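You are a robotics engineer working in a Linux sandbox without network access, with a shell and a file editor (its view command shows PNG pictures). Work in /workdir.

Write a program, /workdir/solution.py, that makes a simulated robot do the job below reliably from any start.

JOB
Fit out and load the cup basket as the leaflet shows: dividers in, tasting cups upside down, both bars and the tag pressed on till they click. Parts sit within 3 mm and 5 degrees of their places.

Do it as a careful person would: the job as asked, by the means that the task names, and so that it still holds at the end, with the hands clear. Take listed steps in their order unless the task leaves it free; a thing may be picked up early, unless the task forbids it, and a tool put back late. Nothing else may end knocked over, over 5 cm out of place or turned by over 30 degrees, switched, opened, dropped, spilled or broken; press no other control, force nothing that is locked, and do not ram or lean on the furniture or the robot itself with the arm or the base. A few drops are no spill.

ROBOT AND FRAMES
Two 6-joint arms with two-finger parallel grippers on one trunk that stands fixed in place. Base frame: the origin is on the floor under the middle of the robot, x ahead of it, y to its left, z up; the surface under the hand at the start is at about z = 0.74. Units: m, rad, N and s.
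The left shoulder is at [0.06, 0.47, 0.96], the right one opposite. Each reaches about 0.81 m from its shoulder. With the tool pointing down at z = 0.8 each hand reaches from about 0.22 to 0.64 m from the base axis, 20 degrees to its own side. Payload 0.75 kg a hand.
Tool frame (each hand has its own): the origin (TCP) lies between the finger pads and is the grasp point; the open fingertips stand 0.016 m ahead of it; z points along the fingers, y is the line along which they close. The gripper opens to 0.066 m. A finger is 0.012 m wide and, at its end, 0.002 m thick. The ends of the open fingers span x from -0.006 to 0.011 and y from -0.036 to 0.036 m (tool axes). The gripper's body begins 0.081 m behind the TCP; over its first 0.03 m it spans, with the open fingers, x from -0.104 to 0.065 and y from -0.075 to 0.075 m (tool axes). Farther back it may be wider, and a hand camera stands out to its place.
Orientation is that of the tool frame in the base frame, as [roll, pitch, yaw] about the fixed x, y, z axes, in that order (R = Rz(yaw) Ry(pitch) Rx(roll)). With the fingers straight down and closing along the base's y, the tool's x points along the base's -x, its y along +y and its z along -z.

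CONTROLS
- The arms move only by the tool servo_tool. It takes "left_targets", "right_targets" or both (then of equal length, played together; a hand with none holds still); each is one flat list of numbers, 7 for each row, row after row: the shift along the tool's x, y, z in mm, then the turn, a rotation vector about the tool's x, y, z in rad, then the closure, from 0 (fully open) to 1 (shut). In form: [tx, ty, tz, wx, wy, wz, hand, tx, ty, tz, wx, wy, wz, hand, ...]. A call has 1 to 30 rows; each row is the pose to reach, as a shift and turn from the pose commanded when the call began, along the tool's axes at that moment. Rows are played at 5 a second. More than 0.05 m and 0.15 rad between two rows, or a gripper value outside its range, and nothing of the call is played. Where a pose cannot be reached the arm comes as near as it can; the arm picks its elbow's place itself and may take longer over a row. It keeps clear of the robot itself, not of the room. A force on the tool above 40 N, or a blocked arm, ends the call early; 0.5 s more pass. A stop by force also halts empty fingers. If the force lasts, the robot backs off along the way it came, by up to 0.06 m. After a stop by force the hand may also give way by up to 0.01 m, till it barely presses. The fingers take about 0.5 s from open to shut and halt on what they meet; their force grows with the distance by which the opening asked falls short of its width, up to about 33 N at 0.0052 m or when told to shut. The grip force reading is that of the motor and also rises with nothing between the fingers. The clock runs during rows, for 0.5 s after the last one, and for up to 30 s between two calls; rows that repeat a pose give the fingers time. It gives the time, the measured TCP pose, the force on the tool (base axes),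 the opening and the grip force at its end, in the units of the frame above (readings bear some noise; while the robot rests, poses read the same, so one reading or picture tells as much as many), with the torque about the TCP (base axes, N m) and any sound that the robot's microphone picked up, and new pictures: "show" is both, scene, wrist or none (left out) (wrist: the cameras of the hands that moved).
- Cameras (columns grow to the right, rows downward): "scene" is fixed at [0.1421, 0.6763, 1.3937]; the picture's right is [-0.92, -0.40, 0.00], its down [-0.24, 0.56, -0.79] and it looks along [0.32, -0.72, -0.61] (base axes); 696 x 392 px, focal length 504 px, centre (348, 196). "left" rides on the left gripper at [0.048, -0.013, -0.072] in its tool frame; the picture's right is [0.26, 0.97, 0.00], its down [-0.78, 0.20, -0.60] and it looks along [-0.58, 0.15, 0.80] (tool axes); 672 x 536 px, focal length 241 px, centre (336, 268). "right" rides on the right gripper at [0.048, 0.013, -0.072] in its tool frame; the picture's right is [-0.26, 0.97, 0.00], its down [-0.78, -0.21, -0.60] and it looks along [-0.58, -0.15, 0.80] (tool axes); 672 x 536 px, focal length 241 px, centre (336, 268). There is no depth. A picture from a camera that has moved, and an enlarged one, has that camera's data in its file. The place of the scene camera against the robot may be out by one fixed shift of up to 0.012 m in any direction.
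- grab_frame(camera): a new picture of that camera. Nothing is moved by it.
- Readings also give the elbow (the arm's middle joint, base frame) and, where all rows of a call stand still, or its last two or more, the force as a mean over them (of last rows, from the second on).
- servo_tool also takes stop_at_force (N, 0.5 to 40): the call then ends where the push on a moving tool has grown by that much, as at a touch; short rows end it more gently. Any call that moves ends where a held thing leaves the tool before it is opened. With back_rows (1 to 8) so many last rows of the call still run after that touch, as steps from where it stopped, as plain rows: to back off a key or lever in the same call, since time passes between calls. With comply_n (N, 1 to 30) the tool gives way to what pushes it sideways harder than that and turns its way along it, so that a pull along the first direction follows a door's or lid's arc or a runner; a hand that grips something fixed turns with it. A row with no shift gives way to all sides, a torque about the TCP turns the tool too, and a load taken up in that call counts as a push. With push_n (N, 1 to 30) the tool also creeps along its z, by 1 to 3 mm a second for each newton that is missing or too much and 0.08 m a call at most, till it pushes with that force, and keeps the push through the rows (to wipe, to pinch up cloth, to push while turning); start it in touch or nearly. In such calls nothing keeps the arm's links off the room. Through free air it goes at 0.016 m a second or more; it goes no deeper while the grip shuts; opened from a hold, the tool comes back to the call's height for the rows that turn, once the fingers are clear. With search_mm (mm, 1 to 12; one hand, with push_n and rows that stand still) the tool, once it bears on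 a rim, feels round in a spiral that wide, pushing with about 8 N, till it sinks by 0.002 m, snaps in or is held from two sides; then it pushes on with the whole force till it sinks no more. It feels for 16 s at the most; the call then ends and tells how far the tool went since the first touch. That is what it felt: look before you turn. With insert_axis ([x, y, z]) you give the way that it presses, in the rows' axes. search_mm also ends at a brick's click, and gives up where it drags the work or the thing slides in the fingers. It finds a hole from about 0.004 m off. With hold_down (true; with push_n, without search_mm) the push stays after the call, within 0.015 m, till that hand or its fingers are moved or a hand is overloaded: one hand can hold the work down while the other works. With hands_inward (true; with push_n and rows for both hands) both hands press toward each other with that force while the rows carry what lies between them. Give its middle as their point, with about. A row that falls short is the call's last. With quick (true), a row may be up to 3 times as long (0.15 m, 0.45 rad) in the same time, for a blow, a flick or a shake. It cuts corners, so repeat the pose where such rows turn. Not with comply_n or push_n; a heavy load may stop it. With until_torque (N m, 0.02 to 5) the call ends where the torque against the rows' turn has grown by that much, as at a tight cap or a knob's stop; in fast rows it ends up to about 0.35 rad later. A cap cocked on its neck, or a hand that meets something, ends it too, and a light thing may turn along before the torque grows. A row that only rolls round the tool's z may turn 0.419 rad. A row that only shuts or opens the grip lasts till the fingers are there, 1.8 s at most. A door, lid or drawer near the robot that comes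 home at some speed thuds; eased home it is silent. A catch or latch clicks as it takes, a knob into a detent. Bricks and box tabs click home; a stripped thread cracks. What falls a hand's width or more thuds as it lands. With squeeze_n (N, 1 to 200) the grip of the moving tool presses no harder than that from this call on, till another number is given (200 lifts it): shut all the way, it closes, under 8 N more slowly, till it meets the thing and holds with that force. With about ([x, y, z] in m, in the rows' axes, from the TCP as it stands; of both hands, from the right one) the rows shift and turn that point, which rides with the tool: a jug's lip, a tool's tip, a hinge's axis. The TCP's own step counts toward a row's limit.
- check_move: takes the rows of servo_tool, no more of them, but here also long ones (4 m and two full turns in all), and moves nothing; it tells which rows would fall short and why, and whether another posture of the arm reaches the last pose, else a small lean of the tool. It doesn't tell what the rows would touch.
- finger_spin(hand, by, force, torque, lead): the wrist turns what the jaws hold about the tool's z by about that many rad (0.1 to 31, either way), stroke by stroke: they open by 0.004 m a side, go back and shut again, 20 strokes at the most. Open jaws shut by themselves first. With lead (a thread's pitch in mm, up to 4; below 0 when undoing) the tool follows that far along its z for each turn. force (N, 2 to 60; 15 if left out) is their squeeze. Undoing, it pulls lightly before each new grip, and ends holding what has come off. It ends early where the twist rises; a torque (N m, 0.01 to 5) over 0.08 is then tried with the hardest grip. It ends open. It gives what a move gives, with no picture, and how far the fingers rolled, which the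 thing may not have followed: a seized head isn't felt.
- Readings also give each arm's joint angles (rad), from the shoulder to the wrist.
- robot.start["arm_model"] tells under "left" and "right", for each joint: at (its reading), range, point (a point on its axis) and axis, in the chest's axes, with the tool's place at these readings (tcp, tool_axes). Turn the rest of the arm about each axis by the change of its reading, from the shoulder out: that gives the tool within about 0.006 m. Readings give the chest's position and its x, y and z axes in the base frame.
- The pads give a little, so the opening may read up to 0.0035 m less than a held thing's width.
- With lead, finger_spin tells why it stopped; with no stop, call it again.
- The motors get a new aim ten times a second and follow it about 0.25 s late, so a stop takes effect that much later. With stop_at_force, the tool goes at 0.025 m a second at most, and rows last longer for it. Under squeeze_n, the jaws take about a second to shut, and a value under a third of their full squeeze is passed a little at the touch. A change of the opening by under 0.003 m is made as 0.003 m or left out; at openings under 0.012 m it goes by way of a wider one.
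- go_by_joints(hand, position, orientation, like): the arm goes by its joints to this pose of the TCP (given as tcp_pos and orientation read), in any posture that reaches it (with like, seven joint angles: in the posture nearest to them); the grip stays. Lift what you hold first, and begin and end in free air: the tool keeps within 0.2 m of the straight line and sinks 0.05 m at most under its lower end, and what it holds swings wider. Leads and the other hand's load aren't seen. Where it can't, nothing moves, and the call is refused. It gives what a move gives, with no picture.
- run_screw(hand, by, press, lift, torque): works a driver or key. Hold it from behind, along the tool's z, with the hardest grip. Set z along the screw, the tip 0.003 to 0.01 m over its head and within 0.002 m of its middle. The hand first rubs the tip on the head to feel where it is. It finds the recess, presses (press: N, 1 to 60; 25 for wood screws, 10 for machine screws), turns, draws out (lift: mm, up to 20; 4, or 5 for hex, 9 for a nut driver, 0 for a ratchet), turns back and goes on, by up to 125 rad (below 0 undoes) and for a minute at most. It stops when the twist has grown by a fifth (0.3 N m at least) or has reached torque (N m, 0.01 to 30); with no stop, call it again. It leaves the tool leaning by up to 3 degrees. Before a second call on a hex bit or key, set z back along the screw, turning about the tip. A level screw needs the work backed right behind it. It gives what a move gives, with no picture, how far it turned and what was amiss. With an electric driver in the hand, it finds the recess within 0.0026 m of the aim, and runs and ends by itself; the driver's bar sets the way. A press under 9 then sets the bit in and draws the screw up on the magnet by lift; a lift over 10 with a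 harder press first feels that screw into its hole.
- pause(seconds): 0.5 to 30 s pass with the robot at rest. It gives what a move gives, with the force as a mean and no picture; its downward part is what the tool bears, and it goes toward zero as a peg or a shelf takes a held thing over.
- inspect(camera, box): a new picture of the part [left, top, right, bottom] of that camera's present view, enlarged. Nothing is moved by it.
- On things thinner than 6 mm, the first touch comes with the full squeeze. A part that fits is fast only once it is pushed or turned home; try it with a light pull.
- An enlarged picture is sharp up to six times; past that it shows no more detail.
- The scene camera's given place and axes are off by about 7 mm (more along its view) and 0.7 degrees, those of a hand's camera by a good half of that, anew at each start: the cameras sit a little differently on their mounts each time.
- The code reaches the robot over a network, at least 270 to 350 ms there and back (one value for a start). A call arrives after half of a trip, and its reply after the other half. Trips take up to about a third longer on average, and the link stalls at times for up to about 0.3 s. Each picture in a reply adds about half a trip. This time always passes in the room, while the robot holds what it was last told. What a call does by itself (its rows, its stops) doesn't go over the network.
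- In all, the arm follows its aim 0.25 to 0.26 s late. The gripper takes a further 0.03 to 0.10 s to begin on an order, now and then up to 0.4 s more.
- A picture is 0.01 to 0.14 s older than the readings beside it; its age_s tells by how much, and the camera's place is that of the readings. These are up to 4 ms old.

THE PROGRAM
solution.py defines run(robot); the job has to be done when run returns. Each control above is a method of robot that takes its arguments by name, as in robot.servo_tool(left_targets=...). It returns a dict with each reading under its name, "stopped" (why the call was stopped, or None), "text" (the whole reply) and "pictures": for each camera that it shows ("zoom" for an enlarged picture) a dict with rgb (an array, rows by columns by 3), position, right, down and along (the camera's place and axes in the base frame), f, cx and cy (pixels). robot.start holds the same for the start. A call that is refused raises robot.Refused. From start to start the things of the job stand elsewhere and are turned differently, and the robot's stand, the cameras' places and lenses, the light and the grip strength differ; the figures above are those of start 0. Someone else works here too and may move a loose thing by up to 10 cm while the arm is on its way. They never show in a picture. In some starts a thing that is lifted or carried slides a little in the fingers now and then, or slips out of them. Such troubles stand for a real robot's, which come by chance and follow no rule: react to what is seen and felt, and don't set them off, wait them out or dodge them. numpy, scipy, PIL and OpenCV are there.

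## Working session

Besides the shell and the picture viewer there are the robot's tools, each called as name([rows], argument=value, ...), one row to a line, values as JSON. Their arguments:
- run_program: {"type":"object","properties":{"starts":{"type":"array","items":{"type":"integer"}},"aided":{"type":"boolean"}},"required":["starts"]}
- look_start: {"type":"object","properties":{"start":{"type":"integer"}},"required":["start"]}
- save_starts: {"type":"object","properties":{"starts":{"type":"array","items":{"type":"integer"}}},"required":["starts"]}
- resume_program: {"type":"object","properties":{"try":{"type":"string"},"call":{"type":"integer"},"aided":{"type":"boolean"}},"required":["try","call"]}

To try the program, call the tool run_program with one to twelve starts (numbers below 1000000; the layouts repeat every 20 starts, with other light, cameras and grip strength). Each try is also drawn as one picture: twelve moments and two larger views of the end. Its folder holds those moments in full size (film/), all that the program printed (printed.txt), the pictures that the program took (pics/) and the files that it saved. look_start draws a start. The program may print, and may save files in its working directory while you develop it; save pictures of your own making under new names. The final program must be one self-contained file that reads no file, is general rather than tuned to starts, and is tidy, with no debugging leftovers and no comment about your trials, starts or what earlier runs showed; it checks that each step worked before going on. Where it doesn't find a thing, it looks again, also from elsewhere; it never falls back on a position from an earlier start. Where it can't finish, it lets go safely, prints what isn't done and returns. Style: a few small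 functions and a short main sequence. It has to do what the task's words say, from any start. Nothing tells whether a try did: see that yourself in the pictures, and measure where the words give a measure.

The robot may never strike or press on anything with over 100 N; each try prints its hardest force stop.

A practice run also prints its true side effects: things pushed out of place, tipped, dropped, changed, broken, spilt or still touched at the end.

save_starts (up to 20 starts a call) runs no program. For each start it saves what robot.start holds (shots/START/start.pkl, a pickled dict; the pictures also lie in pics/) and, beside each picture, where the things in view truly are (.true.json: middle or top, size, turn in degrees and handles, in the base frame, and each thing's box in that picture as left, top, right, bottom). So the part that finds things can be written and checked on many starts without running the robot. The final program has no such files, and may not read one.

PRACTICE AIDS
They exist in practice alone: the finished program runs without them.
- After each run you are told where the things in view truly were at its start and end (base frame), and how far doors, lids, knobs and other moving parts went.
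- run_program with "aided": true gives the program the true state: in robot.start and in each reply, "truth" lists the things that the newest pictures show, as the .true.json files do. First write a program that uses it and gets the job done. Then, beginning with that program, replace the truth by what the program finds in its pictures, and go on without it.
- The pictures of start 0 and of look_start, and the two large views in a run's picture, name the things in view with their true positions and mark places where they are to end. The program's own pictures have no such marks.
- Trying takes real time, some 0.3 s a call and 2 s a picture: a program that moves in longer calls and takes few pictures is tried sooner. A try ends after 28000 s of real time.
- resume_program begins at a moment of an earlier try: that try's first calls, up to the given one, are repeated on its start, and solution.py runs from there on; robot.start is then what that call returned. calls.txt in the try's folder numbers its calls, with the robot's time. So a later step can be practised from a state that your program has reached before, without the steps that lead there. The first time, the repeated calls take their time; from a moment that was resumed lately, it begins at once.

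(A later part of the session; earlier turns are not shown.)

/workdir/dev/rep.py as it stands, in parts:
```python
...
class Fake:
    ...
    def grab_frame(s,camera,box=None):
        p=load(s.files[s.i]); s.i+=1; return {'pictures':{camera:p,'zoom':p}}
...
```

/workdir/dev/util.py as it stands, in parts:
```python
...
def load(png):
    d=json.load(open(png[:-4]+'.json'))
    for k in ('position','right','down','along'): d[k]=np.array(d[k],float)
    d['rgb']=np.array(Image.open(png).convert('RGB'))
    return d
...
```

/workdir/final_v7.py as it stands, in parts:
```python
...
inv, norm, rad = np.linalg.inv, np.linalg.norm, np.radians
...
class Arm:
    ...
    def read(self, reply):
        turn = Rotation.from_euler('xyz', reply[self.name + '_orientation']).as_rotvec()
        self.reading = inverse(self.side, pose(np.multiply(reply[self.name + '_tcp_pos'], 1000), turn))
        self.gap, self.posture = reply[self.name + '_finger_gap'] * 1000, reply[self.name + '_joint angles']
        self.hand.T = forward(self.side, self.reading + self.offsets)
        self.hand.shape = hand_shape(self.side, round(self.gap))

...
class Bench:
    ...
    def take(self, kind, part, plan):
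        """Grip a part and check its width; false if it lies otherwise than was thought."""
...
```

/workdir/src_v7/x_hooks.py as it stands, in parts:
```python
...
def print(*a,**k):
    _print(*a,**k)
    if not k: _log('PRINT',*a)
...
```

```bash
cd /workdir && cp final_v7.py solution.py; for s in 143 89; do sed -n '/STEP 1/,/STEP 2/p' runs/047_start$s/trace.txt | cut -c1-330; done; awk '$1>=60 && $1<=85' runs/047_start143/log.txt | cut -c1-140; sed -n 66,77p runs/046_start143/calls.txt
```

```text
[76] STEP 1 cpu 37
[79] refind 83 83 [-0.4 -0.6  0.   0.   0.  -0.1]
[81] refind 78 78 [-0.3 -0.1  0.   0.   0.  -0.1]
[83] take short divider [341.5 219.8] left up [0. 0. 1.] tilt 10 g -19 w 4 cost 1.3 gap 2.7
[83] BRING [341.7 238.3 784.6] [342. 238. 846.] [342. 238. 846.] [351. 236. 846.] [361. 234. 861.] [371. 232. 866.] [380. 230. 871.] [390. 228. 871.] [400. 226. 871.] [409. 224. 871.] [419. 222. 876.] [429. 220. 876.] [438. 218. 876.] [448. 216. 876.] [458. 214. 876.] [467. 212. 876.] [477. 210. 876.] [487. 208. 876.] [496. 206.
[84] pic grip
[88] pic end
[91] align 82 80 [-1.  -0.1 -0.3  0.   0.5  0.1] [ 0.  -0.2 -0.5 -0.2 -0.   0.2]
[91]   miss [ 0.7  0.9 55.9 -0.1 -0.4  0.1] held SHORT
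[96] align 82 86 [ 0.3 -0.2  0.1  0.  -0.1 -0. ] [-0.   0.   0.1  0.  -0.   0. ]
[96]   miss [-1.4  0.7 33.9 -0.1  0.1 -0. ] held SHORT
[99] align 82 90 [ 0.1 -0.1  0.1  0.   0.   0. ] [-0.1  0.   0.1  0.  -0.   0.1]
[99]   miss [-0.2  0.2  0.1  0.  -0.  -0.1] held SHORT
[104] align 78 73 [-0.6  0.2  0.1 -0.2  0.  -0. ] [ 0.3  0.   0.3  0.1  0.  -0.2]
[104]   miss [-0.2 -0.1  0.4  0.  -0.1 -0.2] FREE SHORT
[104] STEP 2 cpu 41
[61] STEP 1 cpu 34
[64] refind 69 69 [ 0.7  1.9  0.   0.   0.  -0.3]
[66] refind 85 85 [ 0.4 -0.2  0.   0.   0.   0.1]
[68] take short divider [354.9 115.3] left up [0. 0. 1.] tilt 10 g -19 w 4 cost 1.2 gap 3.0
[68] BRING [351.1 133.7 785.8] [351. 134. 847.] [351. 134. 857.] [361. 132. 862.] [372. 129. 872.] [382. 127. 872.] [393. 125. 872.] [403. 123. 872.] [413. 121. 877.] [424. 119. 877.] [434. 117. 877.] [444. 115. 877.] [455. 113. 877.] [465. 110. 877.] [475. 108. 877.] [486. 106. 877.] [496. 104. 877.] [496. 104. 845.]
[69] pic grip
[73] pic end
[76] align 68 68 [-0.2 -0.4  0.5 -0.   0.1  0. ] [ 0.8  0.8  0.4 -0.2  0.  -0.7]
[76]   miss [ 0.2 -0.6 56.9  0.1  0.1 -0.7] held SHORT
[81] align 66 65 [ 0.1 -0.  -0.1 -0.1 -0.  -0. ] [ 0.  -0.   0.1 -0.   0.  -0.1]
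[81]   miss [-0.3 -0.8 34.5 -0.2 -0.  -0.3] held SHORT
[84] align 61 58 [-0.4  0.  -0.1  0.1  0.   0.1] [ 0.5  0.4  0.3  0.5  0.  -0.7]
[84]   miss [ 0.1 -1.1  1.1 -0.2 -0.5 -0.9] held SHORT
[87] align 62 58 [ 0.6 -0.  -0.5 -0.2 -0.2 -0.1] [ 0.3  0.2  0.1  0.1 -0.  -0.6]
[87]   miss [-0.3 -1.   2.3 -0.  -0.1 -0.7] held SHORT
[90] align 66 61 [ 0.1 -0.   0.6  0.2  0.2  0.1] [-0.1 -0.2 -0.1  0.   0.  -0. ]
[90]   miss [ 1.  -0.9  0.9 -0.3 -0.5 -0.5] held SHORT
[95] align 74 74 [-0.5 -0.2 -0.3 -0.1 -0.1 -0.1] [-0.3 -0.3 -0.6 -0.4 -0.   0.7]
[95]   miss [ 0.7 -0.6  0.3 -0.3 -0.1  0.2] FREE SHORT
[95] STEP 2 cpu 43
61 servo_tool left [] rows 5 tcp [515.6 171.8 830.3] F [0.4, -0.1, -1.2] gap 0.0027 33.0 stopped None 
62 servo_tool left [] rows 4 tcp [515.2 171.1 831.4] F [-0.4, 0.9, -0.4] gap 0.0027 33.0 stopped None 
63 servo_tool left [] rows 4 tcp [516.3 170.5 831.6] F [2.3, -1.3, 0.1] gap 0.0027 32.6 stopped None 
64 servo_tool left [] rows 4 tcp [514.9 169.4 828.3] F [2.9, -1.4, -1.0] gap 0.0027 32.9 stopped None 
65 servo_tool left [] rows 4 tcp [516.2 170.5 832.2] F [-2.8, 2.0, 0.1] gap 0.0027 32.9 stopped None 
66 servo_tool left [] rows 7 tcp [516.2 170.1 815.9] F [2.2, -1.1, -0.5] gap 0.0027 33.4 stopped None 
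69 servo_tool left [] rows 9 tcp [515.6 169.6 787.8] F [-0.5, 1.1, 0.2] gap 0.0027 33.6 stopped None 
72 servo_tool left [] rows 5 tcp [516.8 169.3 787.6] F [2.5, -1.4, -0.5] gap 0.0118 0.1 stopped None 
73 servo_tool left [] rows 10 tcp [517.7 173.  857.3] F [0.5, 0.2, -1.7] gap 0.0118 0.1 stopped None 
74 servo_tool left [] rows 5 tcp [518.  172.6 857.7] F [3.5, -1.6, 0.2] gap 0.0658 0.1 stopped None 
77 servo_tool right [] rows 19 tcp [ 293.5 -373.5 1031.9] F [-0.8, -0.1, 0.2] gap 0.066 0.1 stopped None 
78 servo_tool left [] rows 13 tcp [340.8 243.7 868.9] F [-0.5, 0.5, -1.5] gap 0.0658 0.2 stopped None 
80 servo_tool left [] rows 9 tcp [343.3 240.5 808.9] F [-0.2, 0.5, -1.3] gap 0.02 0.0 stopped None 
82 servo_tool left [('stop_at_force', 25)] rows 8 tcp [341.7 239.5 785.1] F [-2.0, 0.9, 0.1] gap 0.02 0.0 stopped None 
83 servo_tool left [('squeeze_n', 200)] rows 5 tcp [342.8 239.1 785.2] F [0.1, -0.3, 0.4] gap 0.0027 32.9 stopped None 
85 servo_tool left [] rows 30 tcp [466.8 213.  874.6] F [-3.7, 2.5, 0.1] gap 0.0027 33.3 stopped None 
66 186.0 s servo_tool
67 189.6 s servo_tool
68 189.9 s inspect
69 192.9 s servo_tool
70 193.3 s inspect
71 196.5 s servo_tool
72 198.6 s servo_tool
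73 205.6 s servo_tool
74 209.0 s servo_tool
75 213.3 s servo_tool
76 213.6 s inspect
77 214.2 s inspect
```

```bash
cd /workdir && cat > solution.py <<'E'
def run(robot):
    print({k:v for k,v in robot.start.items() if k.startswith('left_')})
    robot.grab_frame(camera='left'); robot.inspect(camera='scene',box=[250,100,530,260])
E
```

```text
(no output)
```

resume_program(try="046_start143", call=72, aided=true)

```text
start 143: the program ran to its end; ended at 200 s after 2 calls; force stops 0; side effects: divider short is still touched; picture: runs/048_start143/film.png
truly, at the start (base frame, m): 
truly, at the end (base frame, m): 
{'left_tcp_pos': [0.3438, 0.2378, 0.7826], 'left_orientation': [-3.127, 0.19, 1.591], 'left_ft_force': [0.3, -0.3, -0.3], 'left_mean force': [0.23, -0.31, -0.31], 'left_wrist_torque': [0.01, 0.05, 0.08], 'left_finger_gap': 0.003, 'left_gripper_force': 32.8, 'left_joint angles': [0.599, 0.372, 0.0, 2.122, 0.302, 0.569, -1.203], 'left_elbow': [0.1959, 0.377, 1.2182]}
```

resume_program(try="046_start143", call=73, aided=true)

```text
start 143: the program ran to its end; ended at 207 s after 2 calls; force stops 0; side effects: divider short is still touched; picture: runs/049_start143/film.png
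truly, at the start (base frame, m): 
truly, at the end (base frame, m): 
{'left_tcp_pos': [0.4625, 0.2143, 0.8778], 'left_orientation': [-3.119, 0.166, 2.806], 'left_ft_force': [-2.4, 1.5, -0.1], 'left_wrist_torque': [0.02, 0.08, -0.04], 'left_finger_gap': 0.003, 'left_gripper_force': 33.1, 'left_joint angles': [0.572, 0.417, 0.0, 1.621, -0.021, 0.937, 0.246], 'left_elbow': [0.208, 0.3752, 1.2099]}
```

resume_program(try="046_start143", call=74, aided=true)

```text
start 143: the program ran to its end; ended at 210 s after 2 calls; force stops 0; side effects: divider short is still touched; picture: runs/050_start143/film.png
truly, at the start (base frame, m): 
truly, at the end (base frame, m): 
{'left_tcp_pos': [0.4973, 0.2075, 0.8389], 'left_orientation': [-3.126, 0.154, -3.132], 'left_ft_force': [0.8, -0.1, -1.2], 'left_wrist_torque': [0.05, 0.06, -0.04], 'left_finger_gap': 0.003, 'left_gripper_force': 33.1, 'left_joint angles': [0.569, 0.592, 0.0, 1.461, -0.086, 0.955, 0.623], 'left_elbow': [0.243, 0.3532, 1.1759]}
```

```bash
cd /workdir && cp final_v7.py solution.py; python - <<'E'
import cv2,glob,numpy as np,os
cols=[]
for d in sorted(glob.glob('runs/0*_start143'))[-3:]:
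    fs=sorted(glob.glob(d+'/pics/*.png'),key=lambda f:int(os.path.basename(f).split('_')[0]))[-2:]; print(fs)
    cols.append(np.vstack([cv2.resize(cv2.imread(f),(480,h),interpolation=cv2.INTER_AREA) for f,h in zip(fs,(383,272))]))
cv2.imwrite('tmp/s.png',np.hstack(cols))
E
```

```text
['runs/048_start143/pics/096_left.png', 'runs/048_start143/pics/097_zoom.png']
['runs/049_start143/pics/098_left.png', 'runs/049_start143/pics/099_zoom.png']
['runs/050_start143/pics/100_left.png', 'runs/050_start143/pics/101_zoom.png']
```

View /workdir/tmp/s.png

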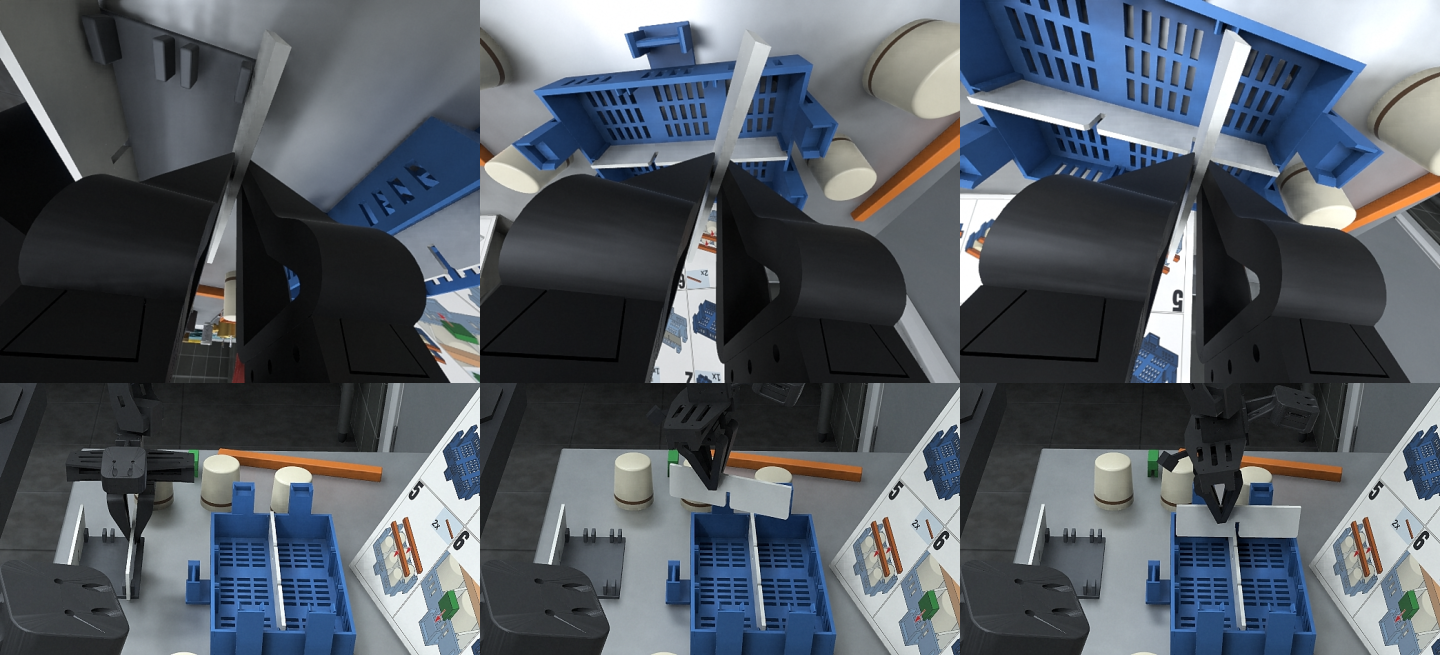

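```bash
cd /workdir && python - <<'E'
import json
for f in ['046_start143/pics/091_zoom','046_start143/pics/099_zoom','046_start143/pics/102_zoom','050_start143/pics/100_left']:
    j=json.load(open(f'runs/{f}.json')); print(f,{k:v for k,v in j.items() if k in('position','along','age_s','time')})
E
ls runs/050_start143/pics/*.png | xargs -n1 basename | sort -n | tail -8 | tr '\n' ' '; tail -8 runs/050_start143/calls.txt; cat > solution.py <<'E'
def run(robot):
    print({k:v for k,v in robot.start.items() if k.endswith(('tcp_pos','ft_force'))})
    robot.grab_frame(camera='left'); robot.inspect(camera='scene',box=[250,100,530,260])
E
```

```text
046_start143/pics/091_zoom {'position': [0.3298, 0.2988, 0.8708], 'along': [0.1614, -0.7151, -0.6801], 'age_s': 0.05}
046_start143/pics/099_zoom {'position': [0.4512, 0.1969, 0.9188], 'along': [0.7243, 0.1408, -0.675], 'age_s': 0.044}
046_start143/pics/102_zoom {'position': [0.4518, 0.196, 0.9556], 'along': [0.724, 0.137, -0.6761], 'age_s': 0.032}
050_start143/pics/100_left {'position': [0.439, 0.1947, 0.9036], 'along': [0.6928, 0.1466, -0.706], 'age_s': 0.033}
100_left.png 101_zoom.png 69 192.9 s servo_tool
70 193.3 s inspect
71 196.5 s servo_tool
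72 198.6 s servo_tool
73 205.6 s servo_tool
74 208.9 s servo_tool
75 209.2 s grab_frame
76 209.8 s inspect
```

resume_program(try="046_start143", call=77)

```text
start 143: the program ran to its end; ended at 216 s after 2 calls; force stops 0; side effects: divider short is still touched; picture: runs/051_start143/film.png
truly, at the start (base frame, m): 
truly, at the end (base frame, m): 
{'left_tcp_pos': [0.4978, 0.2065, 0.8394], 'left_ft_force': [1.8, -0.9, 0.2], 'right_tcp_pos': [0.4264, -0.0318, 0.9959], 'right_ft_force': [-1.6, -1.4, -1.3]}
```

```bash
cd /workdir && cp final_v7.py solution.py; python - <<'E'
import cv2,glob,numpy as np,os
d=sorted(glob.glob('runs/0*_start143'))[-1]
fs=sorted(glob.glob(d+'/pics/*.png'),key=lambda f:int(os.path.basename(f).split('_')[0]))[-4:]; print(fs)
cv2.imwrite('tmp/s.png',np.hstack([cv2.resize(cv2.imread(f),(360,280),interpolation=cv2.INTER_AREA) for f in fs]))
E
```

```text
['runs/051_start143/pics/103_zoom.png', 'runs/051_start143/pics/104_left.png', 'runs/051_start143/pics/105_zoom.png']
```

View /workdir/tmp/s.png

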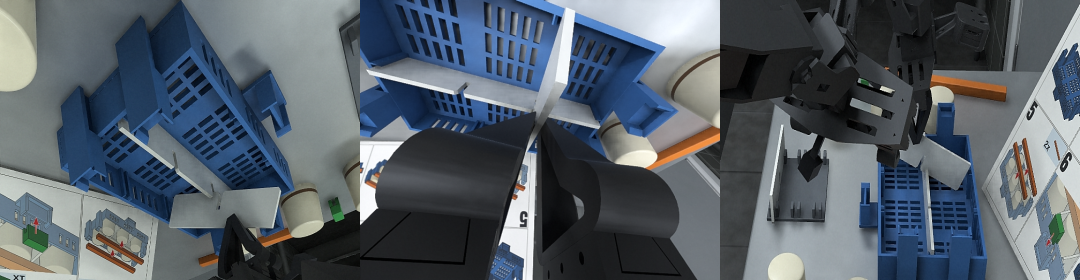

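```bash
cd /workdir; cat > tmp/slides.py <<'E'
import glob,re,numpy as np,collections
np.set_printoptions(suppress=True,linewidth=200,precision=1)
N=collections.Counter(); out=[]
for f in sorted(glob.glob('runs/0[23][0-9]_*/trace.txt')):
    b=int(f[5:8])
    if b not in(27,28,29,35,36,39): continue
    L=open(f).read().split('\n'); take=None; first=False
    for i,l in enumerate(L):
        m=re.match(r'\[(\d+)\] take (.*?) \[.* g (-?\d+) ',l)
        if m: take=(m.group(2),int(m.group(3))); first=True; N[take[0],abs(take[1])>8]+=1
        m=re.match(r'\[(\d+)\] align (\d+) \d+ \[.*?\] \[(.*?)\]',l)
        if m and take and 'held' in L[i+1]:
            v=np.array(m.group(3).split(),float)
            if first and take[0]!='cup' and (np.linalg.norm(v[:3])>3.5 or abs(v[3])>2.5): out.append((take,f[5:16],m.group(1),m.group(2),v))
            first=False
print(N)
for o in sorted(out,key=lambda o:o[0]): print(*o)
E
python tmp/slides.py
```

```text
Counter({('cup', False): 368, ('bar', True): 123, ('short divider', True): 116, ('tag', False): 60, ('long divider', False): 52, ('long divider', True): 36, ('basket', True): 30, ('bar', False): 22, ('cup', True): 14})
('bar', -91) 035_start70 430 72 [-0.4 -1.7 -7.2 -3.9 -0.   0.2]
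('bar', -85) 029_start62 372 72 [ 0.1 -1.6 -6.6 -3.2 -0.  -0.1]
('bar', -43) 035_start66 359 68 [ 0.3 -6.7 -0.5 -2.4 -0.  -0.3]
('bar', -43) 035_start67 356 72 [-0.3 -6.2 -0.7 -0.2  0.   0.1]
('bar', -43) 035_start70 375 67 [-0.3 -3.5 -1.6  0.  -0.   0.2]
('bar', -43) 036_start82 402 62 [ 0.2  5.5 -0.9 -0.1 -0.   0. ]
('bar', -43) 036_start83 313 69 [-0.2 -8.6  1.  -0.1  0.   0.2]
('bar', -43) 039_start16 419 68 [ 0.2 -0.4 -2.4 -3.  -0.  -0.1]
('bar', -41) 029_start55 454 70 [ 1.2  5.5 -2.1  1.2 -0.   0.5]
('bar', -41) 029_start62 418 78 [-0.6 -6.5  5.9  2.5  0.   0.1]
('bar', -41) 029_start63 318 63 [-1.7 -2.9 -2.5 -1.7 -0.   1.2]
('bar', -41) 035_start66 405 67 [ 0.1  4.1 -4.5 -3.9 -0.   0.1]
('bar', -41) 035_start68 341 69 [ 0.1 -8.8  1.6  0.8  0.   0.2]
('bar', -41) 036_start78 336 66 [-0.   8.  -4.6 -4.2  0.  -0.2]
('bar', -41) 036_start79 374 71 [-0.   2.3 -2.2 -2.7  0.  -0.4]
('bar', -40) 029_start61 531 72 [-1.8 -1.7 -2.4 -4.6  0.  -0. ]
('bar', -40) 029_start61 607 73 [ -1.6 -19.    1.2  -0.6   0.    0.1]
('bar', -40) 029_start61 679 74 [-1.7  3.1 -0.5  0.  -0.   0.2]
('bar', -40) 036_start77 365 68 [ 0.   5.9 -1.9 -0.2 -0.  -0.1]
('bar', -40) 036_start78 387 72 [-0.2  3.4 -2.3 -0.4  0.   0.4]
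('bar', -40) 036_start80 349 67 [ 0.2  3.9 -2.1 -0.2  0.  -0.4]
('bar', -39) 029_start54 409 55 [-0.1  5.2 -2.4 -0.4 -0.  -0.1]
('bar', -39) 029_start58 347 67 [ 0.8  9.2 -3.1 -0.3  0.  -0.8]
('bar', -39) 029_start62 342 71 [ 0.2  6.8 -2.8  0.1  0.  -0.2]
('bar', -38) 029_start52 291 67 [ 1.7  6.5 -4.   1.7 -0.   0.2]
('bar', -38) 029_start53 381 72 [ 0.5 11.3 -2.1 -0.2 -0.  -0.6]
('bar', -38) 029_start54 363 62 [ 0.2  5.9 -1.2  0.1 -0.   0.2]
('bar', -38) 029_start57 429 69 [ 0.2  5.1 -3.8 -2.5 -0.   0.1]
('bar', -38) 029_start59 292 68 [ 0.4  4.1 -0.9  0.3  0.   0.2]
('bar', -38) 029_start60 343 67 [-0.   7.1 -3.4  0.  -0.   0.2]
('bar', -38) 029_start60 373 61 [-0.   5.9 -0.5 -0.   0.   0.2]
('bar', -38) 035_start73 389 72 [ 0.2  6.6 -0.3 -0.2 -0.  -0.4]
('bar', -38) 035_start74 294 67 [ 0.3  5.   0.4  0.2  0.  -0.2]
('bar', -38) 036_start84 331 70 [ 0.1  2.1 -8.1 -5.4 -0.  -0. ]
('bar', -36) 029_start61 337 66 [-0.1  4.7  0.6  0.1 -0.  -0.2]
('bar', -36) 029_start62 611 71 [-0.1 -2.3 -3.1 -2.7 -0.  -0.5]
('bar', -36) 029_start62 673 36 [ 0.7 -1.5 -3.8 -7.   0.  -1.4]
('bar', -36) 035_start69 572 72 [ 0.   2.5 -3.1 -3.8 -0.   0.1]
('bar', -36) 039_start3/ 456 55 [-0.3 -5.8  0.2 -0.8 -0.   0.1]
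('bar', -35) 029_start63 352 57 [ 0.   8.2 -1.8 -0.2  0.  -0.2]
('bar', -35) 039_start3/ 486 71 [-0.1  3.9 -2.4 -3.7 -0.   0.1]
('long divider', -66) 035_start66 82 74 [ 0.1 20.1 -6.6 -4.9 -0.   0.1]
('short divider', -22) 029_start52 107 72 [ 0.2 -4.3  1.1  0.   0.  -0.6]
('short divider', -19) 029_start62 106 81 [ 0.1 -2.5 -1.7 -2.6  0.  -0. ]
('short divider', -19) 035_start69 72 79 [ 0.1 -1.7 -1.7 -3.3 -0.   0.2]
('short divider', -19) 036_start83 73 76 [-0.  -3.1 -2.1 -4.  -0.   0. ]
```

```bash
cd /workdir && cmp solution.py final_v7.py && echo same && wc -l solution.py && ls && ls src
```

```text
same
1201 solution.py
dev
final_v5.py
final_v6.py
final_v7.py
pics
runs
shots
solution.py
src
src_v1
src_v2
src_v3
src_v4
src_v5
src_v6
src_v7
start0
tmp
p0_head.py
p1_shapes.py
p2_vision.py
p3_arm.py
p4_bench.py
p5_job.py
x_cal.py
x_div.py
x_hooks.py
x_met.py
x_noise.py
x_press.py
x_reach.py
x_short.py
x_stress.py
x_survey.py
```

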